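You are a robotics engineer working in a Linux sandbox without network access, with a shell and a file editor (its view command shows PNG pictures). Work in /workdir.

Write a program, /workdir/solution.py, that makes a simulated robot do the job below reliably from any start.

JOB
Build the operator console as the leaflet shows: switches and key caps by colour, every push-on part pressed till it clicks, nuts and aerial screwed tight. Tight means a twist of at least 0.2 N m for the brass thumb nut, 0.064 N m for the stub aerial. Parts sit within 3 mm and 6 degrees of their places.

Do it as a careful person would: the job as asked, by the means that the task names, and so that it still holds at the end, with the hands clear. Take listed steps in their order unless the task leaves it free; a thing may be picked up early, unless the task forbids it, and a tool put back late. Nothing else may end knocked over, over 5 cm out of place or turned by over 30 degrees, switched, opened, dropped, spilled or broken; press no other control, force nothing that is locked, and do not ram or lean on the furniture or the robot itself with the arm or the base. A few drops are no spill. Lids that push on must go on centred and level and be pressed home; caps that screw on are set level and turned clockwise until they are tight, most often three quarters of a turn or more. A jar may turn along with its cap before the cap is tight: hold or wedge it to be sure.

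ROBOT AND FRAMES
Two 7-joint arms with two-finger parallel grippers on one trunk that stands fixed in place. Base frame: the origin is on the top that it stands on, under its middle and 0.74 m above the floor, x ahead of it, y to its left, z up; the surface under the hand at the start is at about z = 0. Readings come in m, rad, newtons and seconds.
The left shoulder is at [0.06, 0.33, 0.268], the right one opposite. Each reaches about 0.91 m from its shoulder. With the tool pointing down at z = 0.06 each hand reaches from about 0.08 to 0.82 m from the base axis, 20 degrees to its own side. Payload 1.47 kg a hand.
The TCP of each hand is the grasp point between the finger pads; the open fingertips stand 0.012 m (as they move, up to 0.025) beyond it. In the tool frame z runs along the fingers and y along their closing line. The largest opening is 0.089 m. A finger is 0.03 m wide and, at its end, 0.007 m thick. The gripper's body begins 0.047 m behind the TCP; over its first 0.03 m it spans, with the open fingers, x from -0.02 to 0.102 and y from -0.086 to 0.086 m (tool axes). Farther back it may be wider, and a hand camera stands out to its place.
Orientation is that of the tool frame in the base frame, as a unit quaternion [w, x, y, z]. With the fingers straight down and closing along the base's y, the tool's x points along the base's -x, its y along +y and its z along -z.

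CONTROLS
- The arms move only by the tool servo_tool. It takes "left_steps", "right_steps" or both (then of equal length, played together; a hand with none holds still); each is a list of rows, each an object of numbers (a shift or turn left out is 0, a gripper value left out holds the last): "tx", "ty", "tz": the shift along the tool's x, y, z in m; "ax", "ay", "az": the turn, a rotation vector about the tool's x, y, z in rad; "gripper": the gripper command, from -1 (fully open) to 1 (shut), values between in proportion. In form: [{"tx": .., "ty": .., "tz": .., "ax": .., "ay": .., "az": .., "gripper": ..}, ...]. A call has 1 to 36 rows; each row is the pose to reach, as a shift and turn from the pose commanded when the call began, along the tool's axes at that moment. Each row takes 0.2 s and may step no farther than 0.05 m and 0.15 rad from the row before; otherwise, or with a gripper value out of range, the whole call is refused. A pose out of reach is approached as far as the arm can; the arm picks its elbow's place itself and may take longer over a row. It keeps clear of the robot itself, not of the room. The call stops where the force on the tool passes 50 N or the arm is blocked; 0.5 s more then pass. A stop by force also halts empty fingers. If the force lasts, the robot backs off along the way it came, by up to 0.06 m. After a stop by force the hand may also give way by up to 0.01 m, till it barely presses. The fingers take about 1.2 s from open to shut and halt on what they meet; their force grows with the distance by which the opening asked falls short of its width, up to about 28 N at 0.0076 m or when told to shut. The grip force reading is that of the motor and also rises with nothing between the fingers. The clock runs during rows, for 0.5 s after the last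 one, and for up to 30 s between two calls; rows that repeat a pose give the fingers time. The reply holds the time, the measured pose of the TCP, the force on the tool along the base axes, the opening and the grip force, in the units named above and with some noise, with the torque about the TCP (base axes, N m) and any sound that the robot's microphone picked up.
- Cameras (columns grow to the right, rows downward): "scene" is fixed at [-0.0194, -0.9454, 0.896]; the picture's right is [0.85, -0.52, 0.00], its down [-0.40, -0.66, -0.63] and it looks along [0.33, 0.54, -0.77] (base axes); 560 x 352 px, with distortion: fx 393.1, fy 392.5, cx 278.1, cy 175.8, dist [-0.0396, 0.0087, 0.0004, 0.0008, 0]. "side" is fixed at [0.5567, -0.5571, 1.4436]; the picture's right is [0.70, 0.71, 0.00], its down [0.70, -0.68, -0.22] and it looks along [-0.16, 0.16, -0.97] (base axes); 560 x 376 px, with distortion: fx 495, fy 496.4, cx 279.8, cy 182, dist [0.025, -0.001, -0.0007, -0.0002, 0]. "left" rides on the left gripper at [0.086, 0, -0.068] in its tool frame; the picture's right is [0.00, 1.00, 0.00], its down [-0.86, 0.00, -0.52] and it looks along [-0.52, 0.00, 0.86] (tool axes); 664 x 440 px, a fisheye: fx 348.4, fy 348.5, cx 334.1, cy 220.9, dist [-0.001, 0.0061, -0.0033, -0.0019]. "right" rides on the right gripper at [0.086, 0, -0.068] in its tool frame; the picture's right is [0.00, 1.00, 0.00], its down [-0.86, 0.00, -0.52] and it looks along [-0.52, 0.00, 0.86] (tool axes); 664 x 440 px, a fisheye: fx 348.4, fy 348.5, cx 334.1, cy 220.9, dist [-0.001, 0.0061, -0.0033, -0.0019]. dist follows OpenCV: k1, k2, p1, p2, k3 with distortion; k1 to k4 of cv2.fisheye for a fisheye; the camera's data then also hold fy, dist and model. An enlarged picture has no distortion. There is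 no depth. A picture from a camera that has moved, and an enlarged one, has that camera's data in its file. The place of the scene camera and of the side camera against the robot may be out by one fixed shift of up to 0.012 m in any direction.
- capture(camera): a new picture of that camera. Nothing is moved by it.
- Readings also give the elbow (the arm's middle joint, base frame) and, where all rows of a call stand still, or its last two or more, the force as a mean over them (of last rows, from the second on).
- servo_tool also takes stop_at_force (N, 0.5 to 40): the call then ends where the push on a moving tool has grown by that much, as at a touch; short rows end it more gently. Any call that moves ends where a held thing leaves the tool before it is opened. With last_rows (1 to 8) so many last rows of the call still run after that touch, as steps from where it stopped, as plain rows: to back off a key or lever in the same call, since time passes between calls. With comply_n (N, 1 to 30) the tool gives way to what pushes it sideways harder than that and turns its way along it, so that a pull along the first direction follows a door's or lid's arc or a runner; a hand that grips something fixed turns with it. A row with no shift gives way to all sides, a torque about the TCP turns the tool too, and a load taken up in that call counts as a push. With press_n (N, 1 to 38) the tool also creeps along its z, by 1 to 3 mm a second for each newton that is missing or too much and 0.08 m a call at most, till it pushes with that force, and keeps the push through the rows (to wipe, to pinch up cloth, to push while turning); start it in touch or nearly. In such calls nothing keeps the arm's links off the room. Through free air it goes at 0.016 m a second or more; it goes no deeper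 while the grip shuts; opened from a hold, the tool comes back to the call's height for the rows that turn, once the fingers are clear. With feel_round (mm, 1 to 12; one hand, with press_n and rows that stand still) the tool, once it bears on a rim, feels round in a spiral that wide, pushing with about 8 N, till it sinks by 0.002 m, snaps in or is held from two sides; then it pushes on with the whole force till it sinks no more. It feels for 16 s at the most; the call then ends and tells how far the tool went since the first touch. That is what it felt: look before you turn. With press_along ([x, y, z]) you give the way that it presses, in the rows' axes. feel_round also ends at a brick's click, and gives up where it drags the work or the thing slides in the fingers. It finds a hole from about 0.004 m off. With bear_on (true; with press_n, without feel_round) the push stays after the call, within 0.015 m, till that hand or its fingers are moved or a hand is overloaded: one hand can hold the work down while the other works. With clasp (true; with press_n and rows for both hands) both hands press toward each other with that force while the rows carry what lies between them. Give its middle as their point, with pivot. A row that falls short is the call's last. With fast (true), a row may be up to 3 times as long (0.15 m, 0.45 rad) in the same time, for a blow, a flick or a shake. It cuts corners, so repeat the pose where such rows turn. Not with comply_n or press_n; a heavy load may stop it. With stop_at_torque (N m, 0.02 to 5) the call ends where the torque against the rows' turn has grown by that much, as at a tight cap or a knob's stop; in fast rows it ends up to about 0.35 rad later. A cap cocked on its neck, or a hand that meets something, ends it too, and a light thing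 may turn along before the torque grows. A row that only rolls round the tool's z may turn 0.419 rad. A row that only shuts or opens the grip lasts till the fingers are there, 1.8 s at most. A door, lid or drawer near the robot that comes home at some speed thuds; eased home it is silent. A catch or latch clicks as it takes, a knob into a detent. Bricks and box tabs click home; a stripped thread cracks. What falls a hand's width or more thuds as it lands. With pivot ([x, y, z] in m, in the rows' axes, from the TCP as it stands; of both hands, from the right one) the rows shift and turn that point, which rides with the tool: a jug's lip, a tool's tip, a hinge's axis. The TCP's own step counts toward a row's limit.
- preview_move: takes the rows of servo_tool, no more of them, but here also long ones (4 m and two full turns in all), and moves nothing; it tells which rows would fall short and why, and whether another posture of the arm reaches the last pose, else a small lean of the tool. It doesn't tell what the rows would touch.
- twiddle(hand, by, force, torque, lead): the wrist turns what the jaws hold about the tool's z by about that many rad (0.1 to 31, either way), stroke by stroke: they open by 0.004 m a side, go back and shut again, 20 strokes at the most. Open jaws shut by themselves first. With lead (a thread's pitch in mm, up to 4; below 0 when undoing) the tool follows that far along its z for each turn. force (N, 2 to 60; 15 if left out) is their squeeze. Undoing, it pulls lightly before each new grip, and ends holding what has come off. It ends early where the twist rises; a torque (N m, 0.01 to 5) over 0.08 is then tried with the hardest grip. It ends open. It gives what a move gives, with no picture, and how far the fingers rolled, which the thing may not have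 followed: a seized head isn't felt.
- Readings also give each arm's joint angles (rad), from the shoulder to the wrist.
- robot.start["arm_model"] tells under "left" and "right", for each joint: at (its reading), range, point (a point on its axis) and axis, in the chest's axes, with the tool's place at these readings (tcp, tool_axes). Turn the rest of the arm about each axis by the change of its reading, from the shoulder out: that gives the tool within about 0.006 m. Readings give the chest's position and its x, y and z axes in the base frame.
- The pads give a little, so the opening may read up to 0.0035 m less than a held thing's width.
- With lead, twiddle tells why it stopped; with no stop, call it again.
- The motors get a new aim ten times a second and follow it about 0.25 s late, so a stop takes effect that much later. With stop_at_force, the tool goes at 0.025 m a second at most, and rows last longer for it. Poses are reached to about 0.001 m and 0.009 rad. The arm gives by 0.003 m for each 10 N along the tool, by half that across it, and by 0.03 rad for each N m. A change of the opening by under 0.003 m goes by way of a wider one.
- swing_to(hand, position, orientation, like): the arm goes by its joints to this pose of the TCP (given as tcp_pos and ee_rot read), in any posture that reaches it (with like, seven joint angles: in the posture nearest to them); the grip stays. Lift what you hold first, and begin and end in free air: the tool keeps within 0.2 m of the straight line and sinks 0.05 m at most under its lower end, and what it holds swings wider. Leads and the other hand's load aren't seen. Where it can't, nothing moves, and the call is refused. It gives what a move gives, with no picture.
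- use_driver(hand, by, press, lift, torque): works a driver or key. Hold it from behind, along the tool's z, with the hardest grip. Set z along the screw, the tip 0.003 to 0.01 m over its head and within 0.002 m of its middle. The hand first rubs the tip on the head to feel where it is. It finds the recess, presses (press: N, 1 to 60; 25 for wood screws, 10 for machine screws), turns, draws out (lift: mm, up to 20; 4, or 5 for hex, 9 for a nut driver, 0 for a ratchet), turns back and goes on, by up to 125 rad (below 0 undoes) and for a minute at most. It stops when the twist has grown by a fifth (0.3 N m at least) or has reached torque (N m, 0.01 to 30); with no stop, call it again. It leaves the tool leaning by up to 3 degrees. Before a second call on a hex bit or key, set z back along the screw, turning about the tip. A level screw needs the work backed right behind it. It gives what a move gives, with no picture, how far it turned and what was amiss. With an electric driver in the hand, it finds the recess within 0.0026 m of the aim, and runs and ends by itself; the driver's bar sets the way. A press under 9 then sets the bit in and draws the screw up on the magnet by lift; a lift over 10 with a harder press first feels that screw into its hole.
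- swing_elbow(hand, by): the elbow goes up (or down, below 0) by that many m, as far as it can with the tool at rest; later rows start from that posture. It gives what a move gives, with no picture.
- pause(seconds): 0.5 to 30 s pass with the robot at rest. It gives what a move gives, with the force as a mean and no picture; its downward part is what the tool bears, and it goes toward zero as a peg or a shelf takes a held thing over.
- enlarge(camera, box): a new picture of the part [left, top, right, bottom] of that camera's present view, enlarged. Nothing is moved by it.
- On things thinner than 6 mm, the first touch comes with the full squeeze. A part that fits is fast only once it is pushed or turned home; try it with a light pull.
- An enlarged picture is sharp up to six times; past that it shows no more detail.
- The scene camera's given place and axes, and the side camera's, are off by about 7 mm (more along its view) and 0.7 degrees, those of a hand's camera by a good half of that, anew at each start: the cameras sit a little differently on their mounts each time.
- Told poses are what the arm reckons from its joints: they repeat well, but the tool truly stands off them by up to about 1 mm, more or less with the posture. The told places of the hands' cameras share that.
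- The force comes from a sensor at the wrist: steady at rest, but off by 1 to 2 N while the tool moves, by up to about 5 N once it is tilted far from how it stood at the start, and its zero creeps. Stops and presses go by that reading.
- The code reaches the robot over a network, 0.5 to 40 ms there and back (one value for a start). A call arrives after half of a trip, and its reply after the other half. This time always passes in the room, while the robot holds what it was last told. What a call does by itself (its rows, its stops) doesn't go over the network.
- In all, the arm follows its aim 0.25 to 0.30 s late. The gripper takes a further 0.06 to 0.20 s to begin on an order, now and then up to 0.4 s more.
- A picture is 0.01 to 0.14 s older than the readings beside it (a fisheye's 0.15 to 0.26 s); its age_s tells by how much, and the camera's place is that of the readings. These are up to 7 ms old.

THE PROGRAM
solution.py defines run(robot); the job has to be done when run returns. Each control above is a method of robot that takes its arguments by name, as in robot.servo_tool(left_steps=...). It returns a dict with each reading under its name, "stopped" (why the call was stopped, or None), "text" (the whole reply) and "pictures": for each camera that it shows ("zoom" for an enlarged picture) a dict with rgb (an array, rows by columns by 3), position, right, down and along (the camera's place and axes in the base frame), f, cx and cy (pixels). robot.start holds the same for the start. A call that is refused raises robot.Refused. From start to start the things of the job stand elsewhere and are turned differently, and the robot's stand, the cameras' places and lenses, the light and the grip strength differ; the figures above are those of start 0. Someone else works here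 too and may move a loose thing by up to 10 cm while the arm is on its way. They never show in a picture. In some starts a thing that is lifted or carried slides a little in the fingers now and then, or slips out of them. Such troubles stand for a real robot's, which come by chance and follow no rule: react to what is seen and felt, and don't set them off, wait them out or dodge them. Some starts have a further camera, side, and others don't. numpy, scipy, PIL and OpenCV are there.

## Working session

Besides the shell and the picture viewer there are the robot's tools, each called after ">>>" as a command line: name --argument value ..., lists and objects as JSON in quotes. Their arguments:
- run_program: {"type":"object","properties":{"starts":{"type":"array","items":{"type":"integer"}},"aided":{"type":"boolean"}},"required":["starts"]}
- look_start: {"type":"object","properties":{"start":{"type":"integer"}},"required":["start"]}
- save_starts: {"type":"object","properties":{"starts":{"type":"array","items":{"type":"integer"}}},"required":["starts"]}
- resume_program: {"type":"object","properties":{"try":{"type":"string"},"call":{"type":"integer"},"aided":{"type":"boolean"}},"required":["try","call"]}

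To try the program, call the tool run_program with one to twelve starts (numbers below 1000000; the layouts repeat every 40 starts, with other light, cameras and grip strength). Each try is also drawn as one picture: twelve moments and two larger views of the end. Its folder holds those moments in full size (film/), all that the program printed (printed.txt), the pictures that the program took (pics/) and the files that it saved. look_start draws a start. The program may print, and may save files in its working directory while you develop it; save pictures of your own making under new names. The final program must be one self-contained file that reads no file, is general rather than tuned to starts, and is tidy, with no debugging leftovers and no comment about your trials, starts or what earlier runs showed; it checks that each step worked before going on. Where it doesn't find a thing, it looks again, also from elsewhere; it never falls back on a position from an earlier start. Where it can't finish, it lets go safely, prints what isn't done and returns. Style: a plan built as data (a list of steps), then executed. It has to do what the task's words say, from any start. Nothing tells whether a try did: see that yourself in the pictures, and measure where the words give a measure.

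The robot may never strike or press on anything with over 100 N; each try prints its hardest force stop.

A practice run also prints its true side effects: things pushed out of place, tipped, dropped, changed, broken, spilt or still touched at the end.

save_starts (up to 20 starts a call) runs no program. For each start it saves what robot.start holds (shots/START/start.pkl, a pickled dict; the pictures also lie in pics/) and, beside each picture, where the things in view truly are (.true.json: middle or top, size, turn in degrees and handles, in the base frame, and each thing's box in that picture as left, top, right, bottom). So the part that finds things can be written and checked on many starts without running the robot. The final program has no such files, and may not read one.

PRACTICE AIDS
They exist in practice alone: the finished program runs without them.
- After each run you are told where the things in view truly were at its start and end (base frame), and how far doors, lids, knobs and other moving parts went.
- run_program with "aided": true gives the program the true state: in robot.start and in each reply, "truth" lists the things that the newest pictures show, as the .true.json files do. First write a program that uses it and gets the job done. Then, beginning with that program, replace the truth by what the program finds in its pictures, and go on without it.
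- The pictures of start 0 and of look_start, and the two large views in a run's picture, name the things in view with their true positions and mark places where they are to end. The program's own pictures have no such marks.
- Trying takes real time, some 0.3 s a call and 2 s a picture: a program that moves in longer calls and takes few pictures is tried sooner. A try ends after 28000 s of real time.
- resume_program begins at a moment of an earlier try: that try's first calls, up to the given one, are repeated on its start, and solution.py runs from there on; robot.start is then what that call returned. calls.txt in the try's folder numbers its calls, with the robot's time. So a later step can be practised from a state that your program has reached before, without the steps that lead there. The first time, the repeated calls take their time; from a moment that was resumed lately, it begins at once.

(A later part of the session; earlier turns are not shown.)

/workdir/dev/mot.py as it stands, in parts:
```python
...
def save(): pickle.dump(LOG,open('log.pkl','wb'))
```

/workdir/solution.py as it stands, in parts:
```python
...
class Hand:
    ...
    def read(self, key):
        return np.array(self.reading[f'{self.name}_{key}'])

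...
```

>>> run_program --starts '[294,295,297,299,300,301,302,303,304,309,311,312]'

```text
start 294: the program ran to its end; ended at 1484 s after 876 calls; force stops 0; side effects: none; picture: runs/049_start294/film.png
truly, at the start (base frame, m): battery pack middle [0.437, 0.286, 0.01], turned -32.0 degrees; circuit board middle [0.155, -0.457, 0.009], turned -163.0 degrees; face plate middle [0.217, 0.107, 0.009], turned -5.0 degrees; rumble motor middle [0.13, -0.07, 0.011], turned 89.0 degrees; brass thumb nut middle [0.411, 0.018, 0.008], turned 171.0 degrees; rumble motor middle [0.437, 0.212, 0.011], turned 137.0 degrees; brass thumb nut middle [0.46, 0.09, 0.008], turned -35.0 degrees; joystick module middle [0.413, 0.162, 0.018], turned -160.0 degrees; joystick grip middle [0.455, -0.508, 0.019], turned 151.0 degrees; encoder module middle [0.484, -0.581, 0.017], turned 1.0 degrees; speed knob middle [0.579, -0.453, 0.008], turned -126.0 degrees; green key switch middle [0.242, -0.351, 0.016], turned -113.0 degrees; green key cap middle [0.422, -0.392, 0.007], turned -68.0 degrees; yellow key switch middle [0.294, -0.346, 0.016], turned 27.0 degrees; yellow key cap middle [0.396, -0.558, 0.007], turned 117.0 degrees; blue key switch middle [0.322, -0.44, 0.016], turned 135.0 degrees
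truly, at the end (base frame, m): battery pack middle [0.332, -0.165, 0.018], turned -90.0 degrees; circuit board middle [0.259, -0.164, 0.019], turned -90.0 degrees; face plate middle [0.285, -0.164, 0.04], turned -90.0 degrees; rumble motor middle [0.332, -0.233, 0.019], turned 24.0 degrees; brass thumb nut middle [0.315, -0.277, 0.042], turned 107.0 degrees; rumble motor middle [0.332, -0.097, 0.019], turned 91.0 degrees; brass thumb nut middle [0.315, -0.053, 0.042], turned -48.0 degrees; joystick module middle [0.262, -0.092, 0.031], turned 180.0 degrees; joystick grip middle [0.262, -0.092, 0.057], turned -127.0 degrees; encoder module middle [0.283, -0.232, 0.03], turned 0.0 degrees; speed knob middle [0.283, -0.232, 0.045], turned -51.0 degrees; green key switch middle [0.24, -0.138, 0.029], turned 0.0 degrees; green key cap middle [0.24, -0.138, 0.044], turned 44.0 degrees; yellow key switch middle [0.241, -0.168, 0.029], turned 180.0 degrees; yellow key cap middle [0.241, -0.168, 0.044], turned -131.0 degrees; blue key switch middle [0.241, -0.198, 0.029], turned 90.0 degrees
motor: the motor is no longer where it was
nut: the nut has slid in the fingers
The console is built.

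start 295: the program ran to its end; ended at 1421 s after 788 calls; force stops 0; side effects: none; picture: runs/049_start295/film.png
truly, at the start (base frame, m): battery pack middle [0.497, 0.068, 0.01], turned -92.0 degrees; circuit board middle [0.275, -0.595, 0.009], turned -92.0 degrees; face plate middle [0.215, 0.012, 0.009], turned -65.0 degrees; rumble motor middle [0.48, -0.059, 0.011], turned -52.0 degrees; brass thumb nut middle [0.55, 0.003, 0.008], turned 25.0 degrees; rumble motor middle [0.539, -0.043, 0.011], turned 16.0 degrees; brass thumb nut middle [0.528, -0.16, 0.008], turned -21.0 degrees; joystick module middle [0.403, -0.091, 0.018], turned 121.0 degrees; joystick grip middle [0.514, -0.612, 0.019], turned -80.0 degrees; encoder module middle [0.116, -0.533, 0.017], turned 9.0 degrees; speed knob middle [0.466, -0.549, 0.008], turned -66.0 degrees; green key switch middle [0.382, -0.618, 0.016], turned -103.0 degrees; green key cap middle [0.514, -0.538, 0.007], turned 174.0 degrees; yellow key switch middle [0.527, -0.371, 0.016], turned 15.0 degrees; yellow key cap middle [0.36, -0.694, 0.007], turned -106.0 degrees; blue key switch middle [0.354, -0.746, 0.016], turned 76.0 degrees
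truly, at the end (base frame, m): battery pack middle [0.382, -0.314, 0.018], turned -90.0 degrees; circuit board middle [0.309, -0.314, 0.019], turned -90.0 degrees; face plate middle [0.334, -0.315, 0.04], turned -90.0 degrees; rumble motor middle [0.382, -0.247, 0.019], turned -74.0 degrees; brass thumb nut middle [0.365, -0.427, 0.042], turned -46.0 degrees; rumble motor middle [0.382, -0.383, 0.019], turned -51.0 degrees; brass thumb nut middle [0.364, -0.203, 0.042], turned -93.0 degrees; joystick module middle [0.313, -0.242, 0.031], turned 90.0 degrees; joystick grip middle [0.313, -0.242, 0.057], turned -27.0 degrees; encoder module middle [0.332, -0.382, 0.03], turned 91.0 degrees; speed knob middle [0.332, -0.382, 0.045], turned -20.0 degrees; green key switch middle [0.291, -0.288, 0.029], turned 0.0 degrees; green key cap middle [0.291, -0.288, 0.044], turned -141.0 degrees; yellow key switch middle [0.291, -0.318, 0.029], turned -180.0 degrees; yellow key cap middle [0.291, -0.318, 0.044], turned 74.0 degrees; blue key cap middle [0.29, -0.348, 0.044], turned -134.0 degrees
The console is built.

start 297: the program ran to its end; ended at 1980 s after 1103 calls; force stops 0; side effects: none; picture: runs/049_start297/film.png
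truly, at the start (base frame, m): battery pack middle [0.363, 0.562, 0.01], turned 161.0 degrees; circuit board middle [0.155, -0.153, 0.009], turned 19.0 degrees; face plate middle [0.336, 0.348, 0.009], turned 176.0 degrees; rumble motor middle [0.663, 0.314, 0.011], turned -121.0 degrees; brass thumb nut middle [0.556, 0.447, 0.008], turned -133.0 degrees; rumble motor middle [0.507, 0.278, 0.011], turned 142.0 degrees; brass thumb nut middle [0.552, 0.283, 0.008], turned -87.0 degrees; joystick module middle [0.476, 0.202, 0.018], turned -168.0 degrees; joystick grip middle [0.466, -0.292, 0.019], turned -169.0 degrees; encoder module middle [0.326, -0.258, 0.017], turned -160.0 degrees; speed knob middle [0.507, -0.373, 0.008], turned -78.0 degrees; green key switch middle [0.483, -0.136, 0.016], turned 145.0 degrees; green key cap middle [0.478, -0.088, 0.007], turned 110.0 degrees; yellow key switch middle [0.483, -0.015, 0.016], turned -110.0 degrees; yellow key cap middle [0.298, -0.169, 0.007], turned -91.0 degrees; blue key switch middle [0.321, -0.333, 0.016], turned 143.0 degrees
truly, at the end (base frame, m): battery pack middle [0.382, 0.085, 0.018], turned -90.0 degrees; circuit board middle [0.309, 0.086, 0.019], turned -90.0 degrees; face plate middle [0.335, 0.085, 0.04], turned -90.0 degrees; rumble motor middle [0.382, 0.017, 0.019], turned -33.0 degrees; brass thumb nut middle [0.365, 0.197, 0.042], turned 156.0 degrees; rumble motor middle [0.382, 0.153, 0.019], turned 143.0 degrees; brass thumb nut middle [0.365, -0.027, 0.042], turned 148.0 degrees; joystick module middle [0.313, 0.158, 0.031], turned 91.0 degrees; joystick grip middle [0.313, 0.158, 0.057], turned -109.0 degrees; encoder module middle [0.334, 0.018, 0.03], turned -89.0 degrees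; speed knob middle [0.334, 0.018, 0.045], turned -47.0 degrees; green key switch middle [0.291, 0.112, 0.029], turned -179.0 degrees; green key cap middle [0.291, 0.112, 0.044], turned 44.0 degrees; yellow key switch middle [0.291, 0.082, 0.029], turned -90.0 degrees; yellow key cap middle [0.291, 0.082, 0.044], turned -135.0 degrees; blue key switch middle [0.292, 0.052, 0.029], turned 91.0 degrees
motor: the fingers did not close on the motor
motor: the motor is no longer where it was
motor: the motor is no longer where it was
motor: the motor is no longer where it was
motor: the motor is no longer where it was
battery: the battery is no longer where it was
board: the board is no longer where it was
board: the board is no longer where it was
The console is built.

start 299: the program ran to its end; ended at 1411 s after 837 calls; force stops 0; side effects: none; picture: runs/049_start299/film.png
truly, at the start (base frame, m): battery pack middle [0.58, 0.026, 0.01], turned 174.0 degrees; circuit board middle [0.211, -0.481, 0.009], turned -27.0 degrees; face plate middle [0.257, 0.019, 0.009], turned 2.0 degrees; rumble motor middle [0.359, 0.177, 0.011], turned 39.0 degrees; brass thumb nut middle [0.415, 0.155, 0.008], turned 9.0 degrees; rumble motor middle [0.521, 0.098, 0.011], turned -34.0 degrees; brass thumb nut middle [0.433, -0.034, 0.008], turned -115.0 degrees; joystick module middle [0.475, -0.3, 0.018], turned -93.0 degrees; joystick grip middle [0.658, -0.547, 0.019], turned -122.0 degrees; encoder module middle [0.346, -0.527, 0.017], turned 5.0 degrees; speed knob middle [0.388, -0.613, 0.008], turned -139.0 degrees; green key switch middle [0.494, -0.389, 0.016], turned -158.0 degrees; green key cap middle [0.462, -0.432, 0.007], turned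 113.0 degrees; yellow key switch middle [0.344, -0.436, 0.016], turned -70.0 degrees; yellow key cap middle [0.518, -0.618, 0.007], turned -77.0 degrees; blue key switch middle [0.401, -0.553, 0.016], turned -74.0 degrees
truly, at the end (base frame, m): battery pack middle [0.382, -0.214, 0.018], turned 90.0 degrees; circuit board middle [0.309, -0.214, 0.019], turned -90.0 degrees; face plate middle [0.335, -0.215, 0.04], turned -90.0 degrees; rumble motor middle [0.382, -0.283, 0.019], turned -6.0 degrees; brass thumb nut middle [0.365, -0.103, 0.042], turned -26.0 degrees; rumble motor middle [0.382, -0.147, 0.019], turned -79.0 degrees; brass thumb nut middle [0.365, -0.327, 0.042], turned 179.0 degrees; joystick module middle [0.312, -0.142, 0.031], turned -90.0 degrees; joystick grip middle [0.312, -0.142, 0.057], turned -24.0 degrees; encoder module middle [0.333, -0.282, 0.03], turned 90.0 degrees; speed knob middle [0.333, -0.282, 0.045], turned -64.0 degrees; green key switch middle [0.29, -0.188, 0.029], turned -1.0 degrees; green key cap middle [0.29, -0.188, 0.044], turned -112.0 degrees; yellow key switch middle [0.291, -0.218, 0.029], turned 0.0 degrees; yellow key cap middle [0.291, -0.218, 0.044], turned 59.0 degrees; blue key switch middle [0.291, -0.248, 0.029], turned 90.0 degrees
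red cap: the fingers did not close on the red cap
red cap: the red cap is no longer where it was
The console is built.

start 300: the program ran to its end; ended at 1485 s after 883 calls; force stops 0; side effects: none; picture: runs/049_start300/film.png
truly, at the start (base frame, m): battery pack middle [0.477, 0.223, 0.01], turned -1.0 degrees; circuit board middle [0.202, -0.23, 0.009], turned -2.0 degrees; face plate middle [0.277, 0.308, 0.009], turned -115.0 degrees; rumble motor middle [0.605, 0.351, 0.011], turned -175.0 degrees; brass thumb nut middle [0.455, 0.402, 0.008], turned -59.0 degrees; rumble motor middle [0.152, -0.011, 0.011], turned -107.0 degrees; brass thumb nut middle [0.546, 0.206, 0.008], turned 41.0 degrees; joystick module middle [0.593, 0.284, 0.018], turned -57.0 degrees; joystick grip middle [0.536, -0.344, 0.019], turned 84.0 degrees; encoder module middle [0.134, -0.065, 0.017], turned -70.0 degrees; speed knob middle [0.21, -0.458, 0.008], turned 4.0 degrees; green key switch middle [0.382, -0.306, 0.016], turned 138.0 degrees; green key cap middle [0.332, -0.272, 0.007], turned -99.0 degrees; yellow key switch middle [0.353, -0.177, 0.016], turned -101.0 degrees; yellow key cap middle [0.467, -0.488, 0.007], turned -155.0 degrees; blue key switch middle [0.431, -0.432, 0.016], turned -1.0 degrees
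truly, at the end (base frame, m): battery pack middle [0.382, -0.015, 0.018], turned 91.0 degrees; circuit board middle [0.309, -0.015, 0.019], turned -90.0 degrees; face plate middle [0.335, -0.015, 0.04], turned -90.0 degrees; rumble motor middle [0.382, -0.083, 0.019], turned 65.0 degrees; brass thumb nut middle [0.365, -0.127, 0.042], turned -139.0 degrees; rumble motor middle [0.382, 0.053, 0.019], turned -18.0 degrees; brass thumb nut middle [0.364, 0.097, 0.042], turned 81.0 degrees; joystick module middle [0.313, 0.057, 0.031], turned -180.0 degrees; joystick grip middle [0.313, 0.057, 0.057], turned 144.0 degrees; encoder module middle [0.333, -0.083, 0.03], turned -180.0 degrees; speed knob middle [0.333, -0.083, 0.045], turned 80.0 degrees; green key switch middle [0.291, 0.011, 0.029], turned 180.0 degrees; green key cap middle [0.291, 0.011, 0.044], turned -10.0 degrees; yellow key switch middle [0.291, -0.019, 0.029], turned -90.0 degrees; yellow key cap middle [0.291, -0.019, 0.044], turned -42.0 degrees; blue key switch middle [0.291, -0.049, 0.029], turned 90.0 degrees
yellow switch: the yellow switch has slid in the fingers
The console is built.

start 301: the program ran to its end; ended at 1619 s after 892 calls; force stops 0; side effects: none; picture: runs/049_start301/film.png
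truly, at the start (base frame, m): battery pack middle [0.393, -0.012, 0.01], turned -117.0 degrees; circuit board middle [0.2, -0.525, 0.009], turned -34.0 degrees; face plate middle [0.193, 0.123, 0.009], turned -172.0 degrees; rumble motor middle [0.471, -0.091, 0.011], turned 179.0 degrees; brass thumb nut middle [0.624, 0.118, 0.008], turned -161.0 degrees; rumble motor middle [0.517, -0.328, 0.011], turned -79.0 degrees; brass thumb nut middle [0.48, -0.028, 0.008], turned 14.0 degrees; joystick module middle [0.253, -0.011, 0.018], turned 9.0 degrees; joystick grip middle [0.45, -0.605, 0.019], turned -139.0 degrees; encoder module middle [0.507, -0.426, 0.017], turned -179.0 degrees; speed knob middle [0.343, -0.601, 0.008], turned -82.0 degrees; green key switch middle [0.416, -0.39, 0.016], turned -31.0 degrees; green key cap middle [0.504, -0.466, 0.007], turned -83.0 degrees; yellow key switch middle [0.323, -0.4, 0.016], turned -9.0 degrees; yellow key cap middle [0.484, -0.542, 0.007], turned 81.0 degrees; blue key switch middle [0.386, -0.691, 0.016], turned -61.0 degrees
truly, at the end (base frame, m): battery pack middle [0.382, -0.215, 0.018], turned -90.0 degrees; circuit board middle [0.308, -0.215, 0.019], turned -90.0 degrees; face plate middle [0.334, -0.215, 0.04], turned -90.0 degrees; rumble motor middle [0.381, -0.147, 0.019], turned -136.0 degrees; brass thumb nut middle [0.364, -0.327, 0.042], turned -166.0 degrees; rumble motor middle [0.381, -0.283, 0.019], turned -124.0 degrees; brass thumb nut middle [0.364, -0.103, 0.042], turned -3.0 degrees; joystick module middle [0.312, -0.143, 0.031], turned 0.0 degrees; joystick grip middle [0.312, -0.143, 0.057], turned -71.0 degrees; encoder module middle [0.332, -0.283, 0.03], turned -90.0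 degrees; speed knob middle [0.332, -0.283, 0.045], turned -60.0 degrees; green key switch middle [0.29, -0.189, 0.029], turned 90.0 degrees; green key cap middle [0.29, -0.189, 0.044], turned 72.0 degrees; yellow key switch middle [0.29, -0.219, 0.029], turned 90.0 degrees; yellow key cap middle [0.29, -0.219, 0.044], turned -167.0 degrees; blue key switch middle [0.29, -0.249, 0.029], turned -90.0 degrees
encoder: the encoder has slid in the fingers
nut: the fingers did not close on the nut
nut: the nut is no longer where it was
aerial: the aerial is no longer where it was
The console is built.

start 302: the program ran to its end; ended at 1410 s after 817 calls; force stops 0; side effects: none; picture: runs/049_start302/film.png
truly, at the start (base frame, m): battery pack middle [0.401, 0.248, 0.01], turned -11.0 degrees; circuit board middle [0.125, -0.526, 0.009], turned 68.0 degrees; face plate middle [0.196, 0.14, 0.009], turned 82.0 degrees; rumble motor middle [0.405, -0.019, 0.011], turned 136.0 degrees; brass thumb nut middle [0.472, -0.02, 0.008], turned -59.0 degrees; rumble motor middle [0.402, 0.167, 0.011], turned 75.0 degrees; brass thumb nut middle [0.479, -0.128, 0.008], turned 10.0 degrees; joystick module middle [0.546, 0.091, 0.018], turned 19.0 degrees; joystick grip middle [0.298, -0.608, 0.019], turned 162.0 degrees; encoder module middle [0.454, -0.393, 0.017], turned -166.0 degrees; speed knob middle [0.414, -0.636, 0.008], turned -74.0 degrees; green key switch middle [0.231, -0.51, 0.016], turned -109.0 degrees; green key cap middle [0.323, -0.418, 0.007], turned -102.0 degrees; yellow key switch middle [0.272, -0.408, 0.016], turned 151.0 degrees; yellow key cap middle [0.351, -0.527, 0.007], turned -49.0 degrees; blue key switch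 middle [0.274, -0.53, 0.016], turned -36.0 degrees
truly, at the end (base frame, m): battery pack middle [0.382, -0.214, 0.018], turned -90.0 degrees; face plate middle [0.334, -0.214, 0.04], turned -90.0 degrees; rumble motor middle [0.381, -0.147, 0.019], turned -178.0 degrees; brass thumb nut middle [0.364, -0.327, 0.042], turned -124.0 degrees; rumble motor middle [0.381, -0.283, 0.019], turned 30.0 degrees; brass thumb nut middle [0.364, -0.103, 0.042], turned -25.0 degrees; joystick module middle [0.312, -0.142, 0.031], turned 0.0 degrees; joystick grip middle [0.312, -0.142, 0.057], turned -145.0 degrees; encoder module middle [0.332, -0.282, 0.03], turned -180.0 degrees; speed knob middle [0.332, -0.282, 0.045], turned -52.0 degrees; green key switch middle [0.29, -0.188, 0.029], turned 0.0 degrees; green key cap middle [0.29, -0.188, 0.044], turned 12.0 degrees; yellow key switch middle [0.29, -0.218, 0.029], turned 90.0 degrees; yellow key cap middle [0.29, -0.218, 0.044], turned 86.0 degrees; blue key switch middle [0.29, -0.248, 0.029], turned -90.0 degrees; blue key cap middle [0.29, -0.248, 0.044], turned 96.0 degrees
The console is built.

start 303: the program ran to its end; ended at 1552 s after 895 calls; force stops 0; side effects: none; picture: runs/049_start303/film.png
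truly, at the start (base frame, m): battery pack middle [0.6, 0.133, 0.01], turned -179.0 degrees; circuit board middle [0.202, -0.536, 0.009], turned 52.0 degrees; face plate middle [0.199, 0.107, 0.009], turned -109.0 degrees; rumble motor middle [0.471, -0.19, 0.011], turned 152.0 degrees; brass thumb nut middle [0.355, 0.025, 0.008], turned 147.0 degrees; rumble motor middle [0.523, 0.135, 0.011], turned 169.0 degrees; brass thumb nut middle [0.633, 0.048, 0.008], turned 173.0 degrees; joystick module middle [0.51, 0.046, 0.018], turned -35.0 degrees; joystick grip middle [0.587, -0.574, 0.019], turned 144.0 degrees; encoder module middle [0.472, -0.378, 0.017], turned -108.0 degrees; speed knob middle [0.613, -0.665, 0.008], turned -51.0 degrees; green key switch middle [0.356, -0.482, 0.016], turned -35.0 degrees; green key cap middle [0.455, -0.439, 0.007], turned -57.0 degrees; yellow key switch middle [0.488, -0.257, 0.016], turned 52.0 degrees; yellow key cap middle [0.495, -0.633, 0.007], turned -59.0 degrees; blue key switch middle [0.452, -0.651, 0.016], turned -168.0 degrees
truly, at the end (base frame, m): battery pack middle [0.383, -0.216, 0.018], turned -90.0 degrees; circuit board middle [0.309, -0.214, 0.019], turned -90.0 degrees; face plate middle [0.335, -0.214, 0.04], turned -90.0 degrees; rumble motor middle [0.382, -0.283, 0.019], turned 129.0 degrees; brass thumb nut middle [0.365, -0.327, 0.042], turned 58.0 degrees; rumble motor middle [0.382, -0.147, 0.019], turned -145.0 degrees; brass thumb nut middle [0.365, -0.103, 0.042], turned 115.0 degrees; joystick module middle [0.313, -0.142, 0.031], turned -92.0 degrees; joystick grip middle [0.313, -0.142, 0.057], turned -163.0 degrees; encoder module middle [0.333, -0.282, 0.03], turned -1.0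 degrees; speed knob middle [0.333, -0.282, 0.045], turned -51.0 degrees; green key switch middle [0.291, -0.188, 0.029], turned -180.0 degrees; green key cap middle [0.291, -0.188, 0.044], turned -168.0 degrees; yellow key switch middle [0.291, -0.218, 0.029], turned 89.0 degrees; yellow key cap middle [0.291, -0.218, 0.044], turned 53.0 degrees; blue key switch middle [0.291, -0.248, 0.029], turned -91.0 degrees
board: the fingers did not close on the board
board: the board is no longer where it was
The console is built.

start 304: the program ran to its end; ended at 1479 s after 880 calls; force stops 0; side effects: none; picture: runs/049_start304/film.png
truly, at the start (base frame, m): battery pack middle [0.501, 0.182, 0.01], turned -31.0 degrees; circuit board middle [0.219, -0.593, 0.009], turned 26.0 degrees; face plate middle [0.192, 0.105, 0.009], turned 0.0 degrees; rumble motor middle [0.427, 0.068, 0.011], turned 151.0 degrees; brass thumb nut middle [0.544, 0.097, 0.008], turned 96.0 degrees; rumble motor middle [0.501, -0.066, 0.011], turned -34.0 degrees; brass thumb nut middle [0.48, 0.074, 0.008], turned -108.0 degrees; joystick module middle [0.162, -0.19, 0.018], turned 77.0 degrees; joystick grip middle [0.508, -0.581, 0.019], turned -64.0 degrees; encoder module middle [0.498, -0.326, 0.017], turned 108.0 degrees; speed knob middle [0.479, -0.656, 0.008], turned -64.0 degrees; green key switch middle [0.421, -0.434, 0.016], turned -177.0 degrees; green key cap middle [0.482, -0.438, 0.007], turned -101.0 degrees; yellow key switch middle [0.318, -0.412, 0.016], turned 137.0 degrees; yellow key cap middle [0.397, -0.585, 0.007], turned -119.0 degrees; blue key switch middle [0.352, -0.624, 0.016], turned 162.0 degrees
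truly, at the end (base frame, m): battery pack middle [0.382, -0.215, 0.018], turned -90.0 degrees; circuit board middle [0.309, -0.216, 0.019], turned -90.0 degrees; face plate middle [0.335, -0.216, 0.04], turned -90.0 degrees; rumble motor middle [0.382, -0.283, 0.019], turned 106.0 degrees; brass thumb nut middle [0.365, -0.103, 0.042], turned 38.0 degrees; rumble motor middle [0.382, -0.147, 0.019], turned 11.0 degrees; brass thumb nut middle [0.365, -0.327, 0.042], turned 165.0 degrees; joystick module middle [0.314, -0.144, 0.031], turned 0.0 degrees; joystick grip middle [0.314, -0.144, 0.057], turned -12.0 degrees; encoder module middle [0.332, -0.284, 0.03], turned 89.0 degrees; speed knob middle [0.332, -0.284, 0.045], turned -19.0 degrees; green key switch middle [0.291, -0.19, 0.029], turned -90.0 degrees; green key cap middle [0.291, -0.19, 0.044], turned 56.0 degrees; yellow key switch middle [0.291, -0.22, 0.029], turned -90.0 degrees; yellow key cap middle [0.291, -0.22, 0.044], turned -29.0 degrees; blue key switch middle [0.291, -0.25, 0.029], turned 89.0 degrees
The console is built.

start 309: the program ran to its end; ended at 1677 s after 880 calls; force stops 0; side effects: none; picture: runs/049_start309/film.png
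truly, at the start (base frame, m): battery pack middle [0.496, 0.41, 0.01], turned -56.0 degrees; circuit board middle [0.212, -0.283, 0.009], turned -60.0 degrees; face plate middle [0.271, 0.32, 0.009], turned 90.0 degrees; rumble motor middle [0.39, 0.313, 0.011], turned -87.0 degrees; brass thumb nut middle [0.506, 0.259, 0.008], turned -162.0 degrees; rumble motor middle [0.49, 0.205, 0.011], turned 158.0 degrees; brass thumb nut middle [0.406, 0.2, 0.008], turned -106.0 degrees; joystick module middle [0.489, 0.154, 0.018], turned 37.0 degrees; joystick grip middle [0.523, -0.354, 0.019], turned 154.0 degrees; encoder module middle [0.503, -0.231, 0.017], turned 131.0 degrees; speed knob middle [0.541, -0.279, 0.008], turned -86.0 degrees; green key switch middle [0.342, -0.301, 0.016], turned -130.0 degrees; green key cap middle [0.395, -0.312, 0.007], turned -82.0 degrees; yellow key switch middle [0.493, -0.131, 0.016], turned -58.0 degrees; yellow key cap middle [0.453, -0.263, 0.007], turned -68.0 degrees; blue key switch middle [0.315, -0.45, 0.016], turned 138.0 degrees
truly, at the end (base frame, m): battery pack middle [0.383, -0.014, 0.018], turned -90.0 degrees; circuit board middle [0.309, -0.014, 0.019], turned -90.0 degrees; face plate middle [0.335, -0.013, 0.04], turned -90.0 degrees; rumble motor middle [0.382, 0.054, 0.019], turned -87.0 degrees; brass thumb nut middle [0.366, -0.126, 0.042], turned 166.0 degrees; rumble motor middle [0.383, -0.082, 0.019], turned 90.0 degrees; brass thumb nut middle [0.365, 0.098, 0.042], turned -67.0 degrees; joystick module middle [0.313, 0.058, 0.031], turned 0.0 degrees; joystick grip middle [0.313, 0.058, 0.057], turned -167.0 degrees; encoder module middle [0.334, -0.081, 0.03], turned 89.0 degrees; speed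 knob middle [0.334, -0.081, 0.045], turned -55.0 degrees; green key switch middle [0.291, 0.012, 0.029], turned -90.0 degrees; green key cap middle [0.291, 0.012, 0.044], turned -14.0 degrees; yellow key switch middle [0.291, -0.018, 0.029], turned 1.0 degrees; yellow key cap middle [0.291, -0.018, 0.044], turned 22.0 degrees; blue key switch middle [0.291, -0.048, 0.029], turned -90.0 degrees
joystick: the joystick is no longer where it was
The console is built.

start 311: the program ran to its end; ended at 1752 s after 929 calls; force stops 0; side effects: none; picture: runs/049_start311/film.png
truly, at the start (base frame, m): battery pack middle [0.503, 0.354, 0.01], turned 37.0 degrees; circuit board middle [0.254, -0.386, 0.009], turned 91.0 degrees; face plate middle [0.231, 0.326, 0.009], turned 89.0 degrees; rumble motor middle [0.553, 0.286, 0.011], turned 157.0 degrees; brass thumb nut middle [0.568, 0.359, 0.008], turned -136.0 degrees; rumble motor middle [0.467, 0.074, 0.011], turned -166.0 degrees; brass thumb nut middle [0.498, 0.223, 0.008], turned -48.0 degrees; joystick module middle [0.39, 0.177, 0.018], turned 63.0 degrees; joystick grip middle [0.513, -0.287, 0.019], turned 31.0 degrees; encoder module middle [0.464, -0.415, 0.017], turned 141.0 degrees; speed knob middle [0.604, -0.424, 0.008], turned 10.0 degrees; green key switch middle [0.414, -0.243, 0.016], turned 108.0 degrees; green key cap middle [0.415, -0.206, 0.007], turned -96.0 degrees; yellow key switch middle [0.369, -0.19, 0.016], turned 68.0 degrees; yellow key cap middle [0.362, -0.33, 0.007], turned -3.0 degrees; blue key switch middle [0.341, -0.369, 0.016], turned 79.0 degrees
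truly, at the end (base frame, m): battery pack middle [0.383, -0.014, 0.018], turned 90.0 degrees; circuit board middle [0.31, -0.014, 0.019], turned -90.0 degrees; face plate middle [0.336, -0.014, 0.04], turned -90.0 degrees; rumble motor middle [0.382, -0.082, 0.019], turned 180.0 degrees; brass thumb nut middle [0.365, -0.126, 0.042], turned 122.0 degrees; rumble motor middle [0.382, 0.054, 0.019], turned -120.0 degrees; brass thumb nut middle [0.365, 0.098, 0.042], turned -52.0 degrees; joystick module middle [0.314, 0.058, 0.031], turned 90.0 degrees; joystick grip middle [0.314, 0.058, 0.057], turned 91.0 degrees; encoder module middle [0.334, -0.082, 0.03], turned 179.0 degrees; speed knob middle [0.334, -0.082, 0.045], turned 62.0 degrees; green key switch middle [0.292, 0.012, 0.029], turned 90.0 degrees; green key cap middle [0.292, 0.012, 0.044], turned -29.0 degrees; yellow key switch middle [0.292, -0.018, 0.029], turned 180.0 degrees; yellow key cap middle [0.292, -0.018, 0.044], turned 86.0 degrees; blue key switch middle [0.292, -0.048, 0.029], turned 90.0 degrees
motor: the motor has slid in the fingers
board: the board is no longer where it was
plate: the plate has slid in the fingers
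The console is built.

start 312: the program ran to its end; ended at 1647 s after 914 calls; force stops 0; side effects: none; picture: runs/049_start312/film.png
truly, at the start (base frame, m): battery pack middle [0.425, 0.046, 0.01], turned -1.0 degrees; circuit board middle [0.061, -0.527, 0.009], turned 74.0 degrees; face plate middle [0.253, 0.05, 0.009], turned -100.0 degrees; rumble motor middle [0.42, -0.128, 0.011], turned 167.0 degrees; brass thumb nut middle [0.39, 0.115, 0.008], turned -29.0 degrees; rumble motor middle [0.443, -0.376, 0.011], turned -12.0 degrees; brass thumb nut middle [0.412, -0.027, 0.008], turned -111.0 degrees; joystick module middle [0.441, -0.194, 0.018], turned 132.0 degrees; joystick grip middle [0.447, -0.433, 0.019], turned 137.0 degrees; encoder module middle [0.582, -0.55, 0.017], turned 23.0 degrees; speed knob middle [0.492, -0.673, 0.008], turned -156.0 degrees; green key switch middle [0.251, -0.502, 0.016], turned -58.0 degrees; green key cap middle [0.29, -0.559, 0.007], turned -141.0 degrees; yellow key switch middle [0.166, -0.396, 0.016], turned -21.0 degrees; yellow key cap middle [0.204, -0.609, 0.007], turned -62.0 degrees; blue key switch middle [0.419, -0.543, 0.016], turned -15.0 degrees
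truly, at the end (base frame, m): battery pack middle [0.332, -0.265, 0.018], turned -90.0 degrees; circuit board middle [0.259, -0.264, 0.019], turned -90.0 degrees; face plate middle [0.285, -0.264, 0.04], turned -90.0 degrees; rumble motor middle [0.332, -0.333, 0.019], turned 99.0 degrees; brass thumb nut middle [0.315, -0.377, 0.042], turned -80.0 degrees; rumble motor middle [0.331, -0.197, 0.019], turned 11.0 degrees; brass thumb nut middle [0.314, -0.153, 0.042], turned -125.0 degrees; joystick module middle [0.263, -0.192, 0.031], turned 180.0 degrees; joystick grip middle [0.263, -0.192, 0.057], turned -170.0 degrees; encoder module middle [0.283, -0.332, 0.03], turned 0.0 degrees; speed knob middle [0.283, -0.332, 0.045], turned -140.0 degrees; green key switch middle [0.241, -0.238, 0.029], turned 90.0 degrees; green key cap middle [0.241, -0.238, 0.044], turned 17.0 degrees; yellow key switch middle [0.241, -0.268, 0.029], turned 180.0 degrees; yellow key cap middle [0.241, -0.268, 0.044], turned 73.0 degrees; blue key switch middle [0.241, -0.298, 0.029], turned -90.0 degrees
The console is built.
```

```bash
cd /workdir; ls runs/049_start294 runs/049_start294/film; ls runs/049_start294/pics | tail -14; cmp solution.py tmp/final_049.py && echo same; for d in runs/049_*; do echo -n "$d: "; awk '/twiddle/{n++; last=NR} !/twiddle/{ if(n>0 && NR-last>6){printf "%d ", n; n=0} } END{print ""}' $d/calls.txt; done
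```

```text
runs/049_start294:
calls.txt
film
film.png
pics
printed.txt
solution.py

runs/049_start294/film:
00_0s.png
01_34s.png
02_82s.png
03_135s.png
04_214s.png
05_312s.png
06_430s.png
07_596s.png
08_817s.png
09_1070s.png
10_1250s.png
11_1484s.png
877_zoom.json
877_zoom.png
884_zoom.json
884_zoom.png
893_zoom.json
893_zoom.png
897_zoom.json
897_zoom.png
905_zoom.json
905_zoom.png
911_zoom.json
911_zoom.png
928_zoom.json
928_zoom.png
same
runs/049_start294: 4 4 3 
runs/049_start295: 4 5 2 
runs/049_start297: 5 4 2 
runs/049_start299: 4 4 2 
runs/049_start300: 4 4 2 
runs/049_start301: 4 5 2 
runs/049_start302: 4 4 2 
runs/049_start303: 4 4 2 
runs/049_start304: 4 4 2 
runs/049_start309: 5 4 2 
runs/049_start311: 6 7 2 
runs/049_start312: 4 2 5 3 
```

```bash
cd /workdir; python3 - <<'E'
import glob
from PIL import Image, ImageDraw
ds=sorted(glob.glob('runs/049_*')); W=260
S=Image.new('RGB',(W*6,W*6))
for i,d in enumerate(ds):
    P=sorted(glob.glob(d+'/pics/*_zoom.png'),key=lambda p:int(p.split('/')[-1].split('_')[0]))
    F=Image.open(sorted(glob.glob(d+'/film/*.png'))[-1]).convert('RGB')
    for j,im in enumerate([Image.open(P[-1]),Image.open(P[-5]),Image.open(P[-9])]):
        im=im.convert('RGB').resize((W,W),Image.LANCZOS); ImageDraw.Draw(im).text((3,3),d[-3:],fill='yellow')
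        S.paste(im,(W*(3*(i%2)+j),W*(i//2)))
S.save('tmp/end.png')
E
grep -n -B1 -A1 twiddle runs/049_start311/calls.txt | grep twiddle | tr '\n' ';'; echo; grep twiddle runs/049_start312/calls.txt | tr '\n' ';'
```

```text
618:618 847.4 s twiddle;623:623 892.5 s twiddle;625:625 934.5 s twiddle;627:627 977.2 s twiddle;629:629 1033.3 s twiddle;631:631 1047.6 s twiddle;662:662 1122.8 s twiddle;665:665 1165.0 s twiddle;670:670 1209.3 s twiddle;675:675 1254.4 s twiddle;680:680 1304.1 s twiddle;682:682 1366.0 s twiddle;687:687 1385.9 s twiddle;911:911 1696.7 s twiddle;916:916 1737.8 s twiddle;
587 768.3 s twiddle;589 811.0 s twiddle;591 853.1 s twiddle;596 910.1 s twiddle;606 991.2 s twiddle;612 1014.0 s twiddle;646 1091.8 s twiddle;651 1136.7 s twiddle;653 1179.7 s twiddle;655 1232.9 s twiddle;660 1253.3 s twiddle;901 1577.7 s twiddle;903 1619.0 s twiddle;905 1637.4 s twiddle;
```

View /workdir/tmp/end.png

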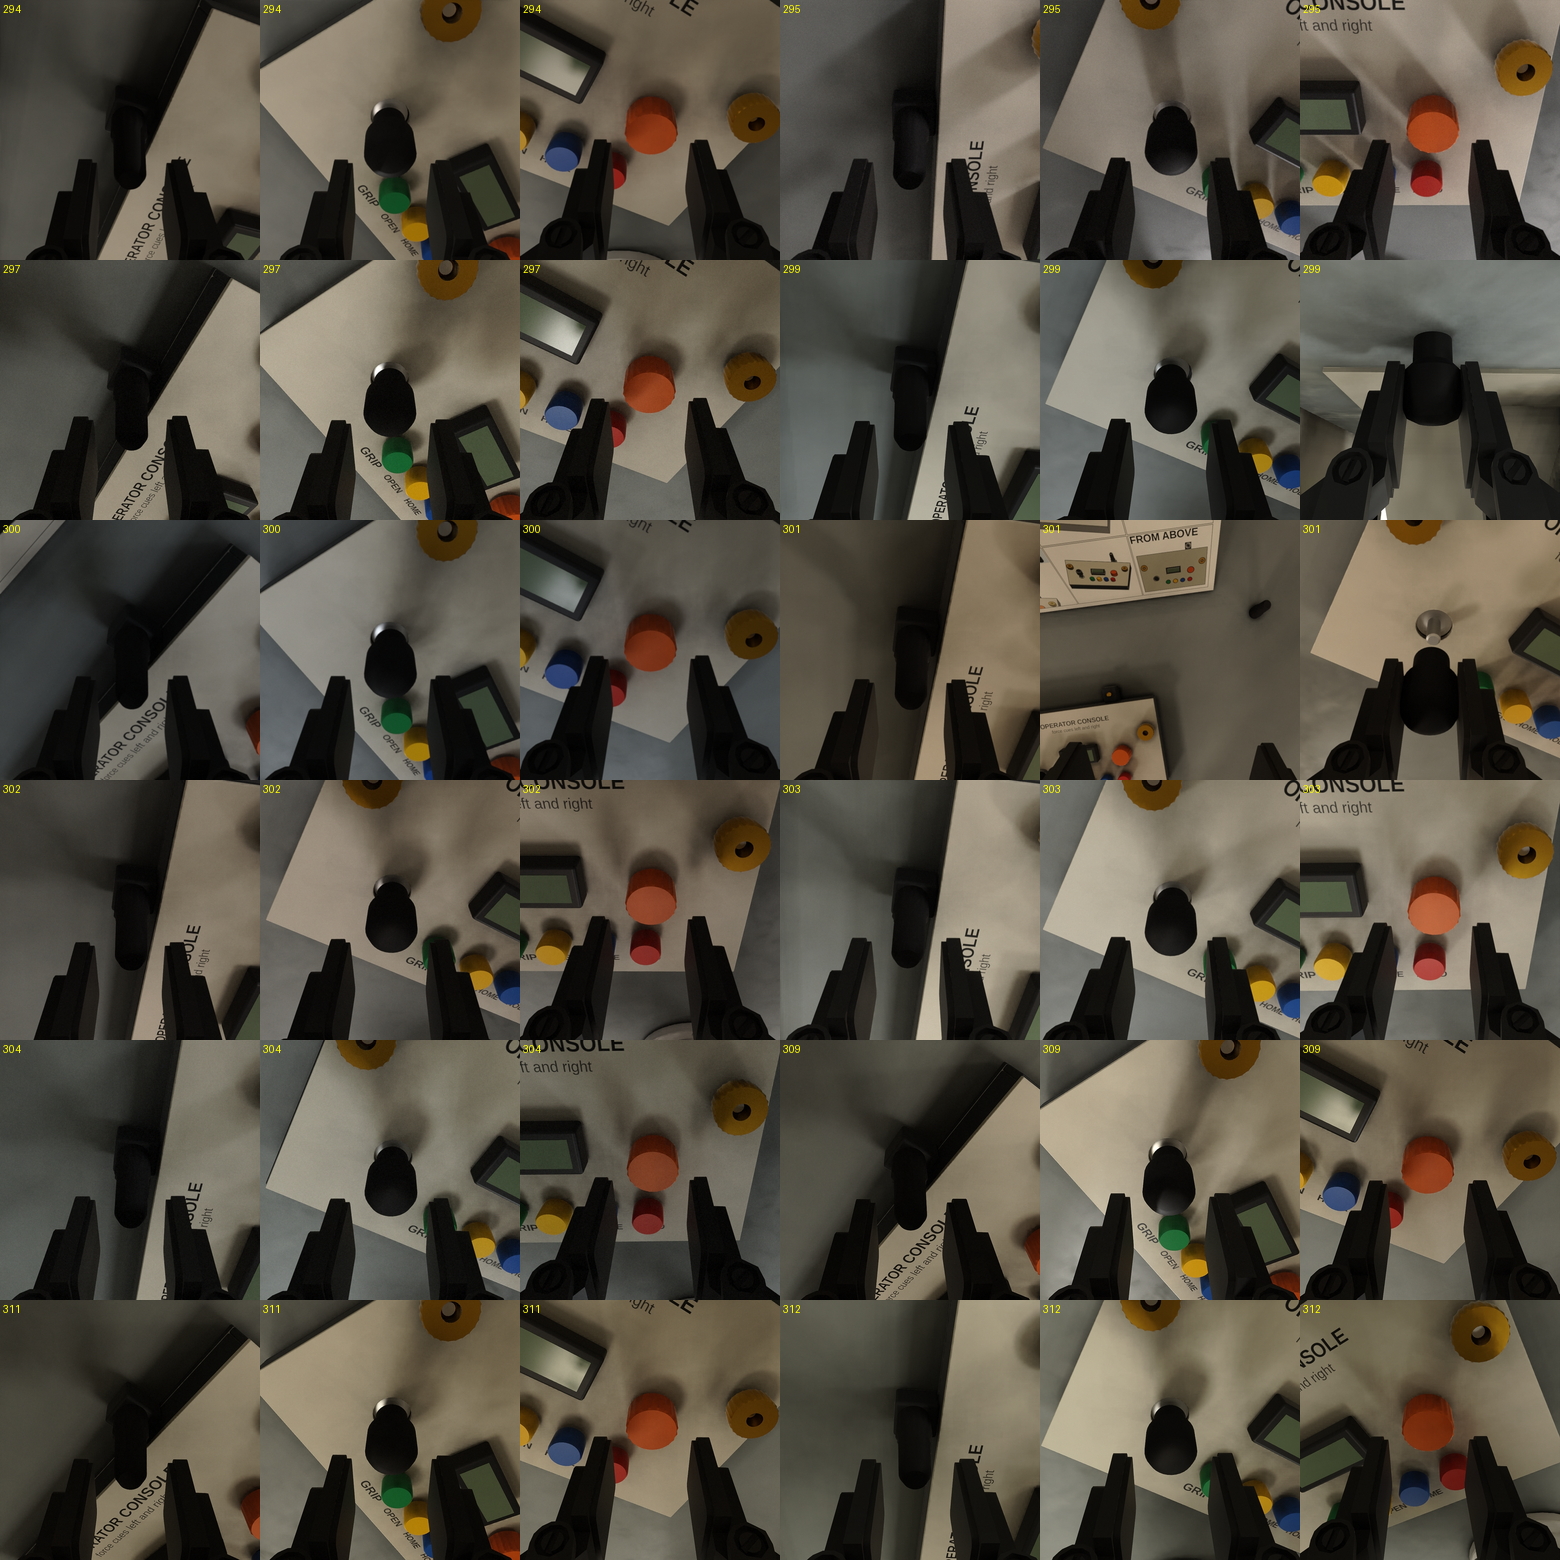

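```bash
cd /workdir; python3 - <<'E'
import glob
from PIL import Image, ImageDraw
W=300; S=Image.new('RGB',(W*5,W*2))
for i,d in enumerate(['runs/049_start299','runs/049_start301']):
    P=sorted(glob.glob(d+'/pics/*_zoom.png'),key=lambda p:int(p.split('/')[-1].split('_')[0]))
    for j,k in enumerate((-10,-11,-12,-13,-14) if i==0 else (-6,-7,-8,-12,-13)):
        im=Image.open(P[k]).convert('RGB').resize((W,W),Image.LANCZOS); ImageDraw.Draw(im).text((3,3),d[-3:]+str(k),fill='yellow'); S.paste(im,(W*j,W*i))
S.save('tmp/end2.png')
E
cmp solution.py runs/049_start312/solution.py && echo "final file is the one that ran"; grep -nE "#.*(start [0-9]|trial|debug|run [0-9])" solution.py
```

```text
final file is the one that ran
```

View /workdir/tmp/end2.png

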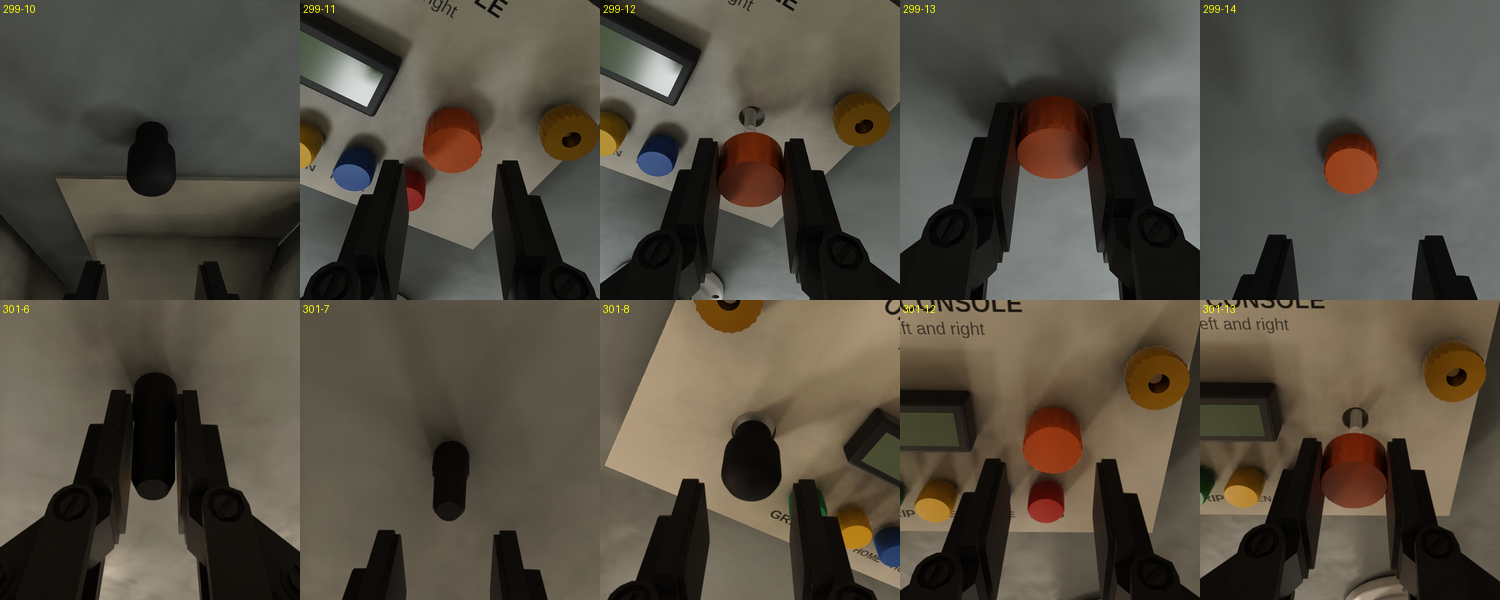

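```bash
cd /workdir && cmp solution.py tmp/final_049.py && echo "identical to the file of run 049" && python3 -c "import ast;ast.parse(open('solution.py').read());print('parses')" && wc -l solution.py && grep -nE "open\(|pickle|imwrite|imread|truth|\.save\(" solution.py | head
```

```text
identical to the file of run 049
parses
1940 solution.py
```

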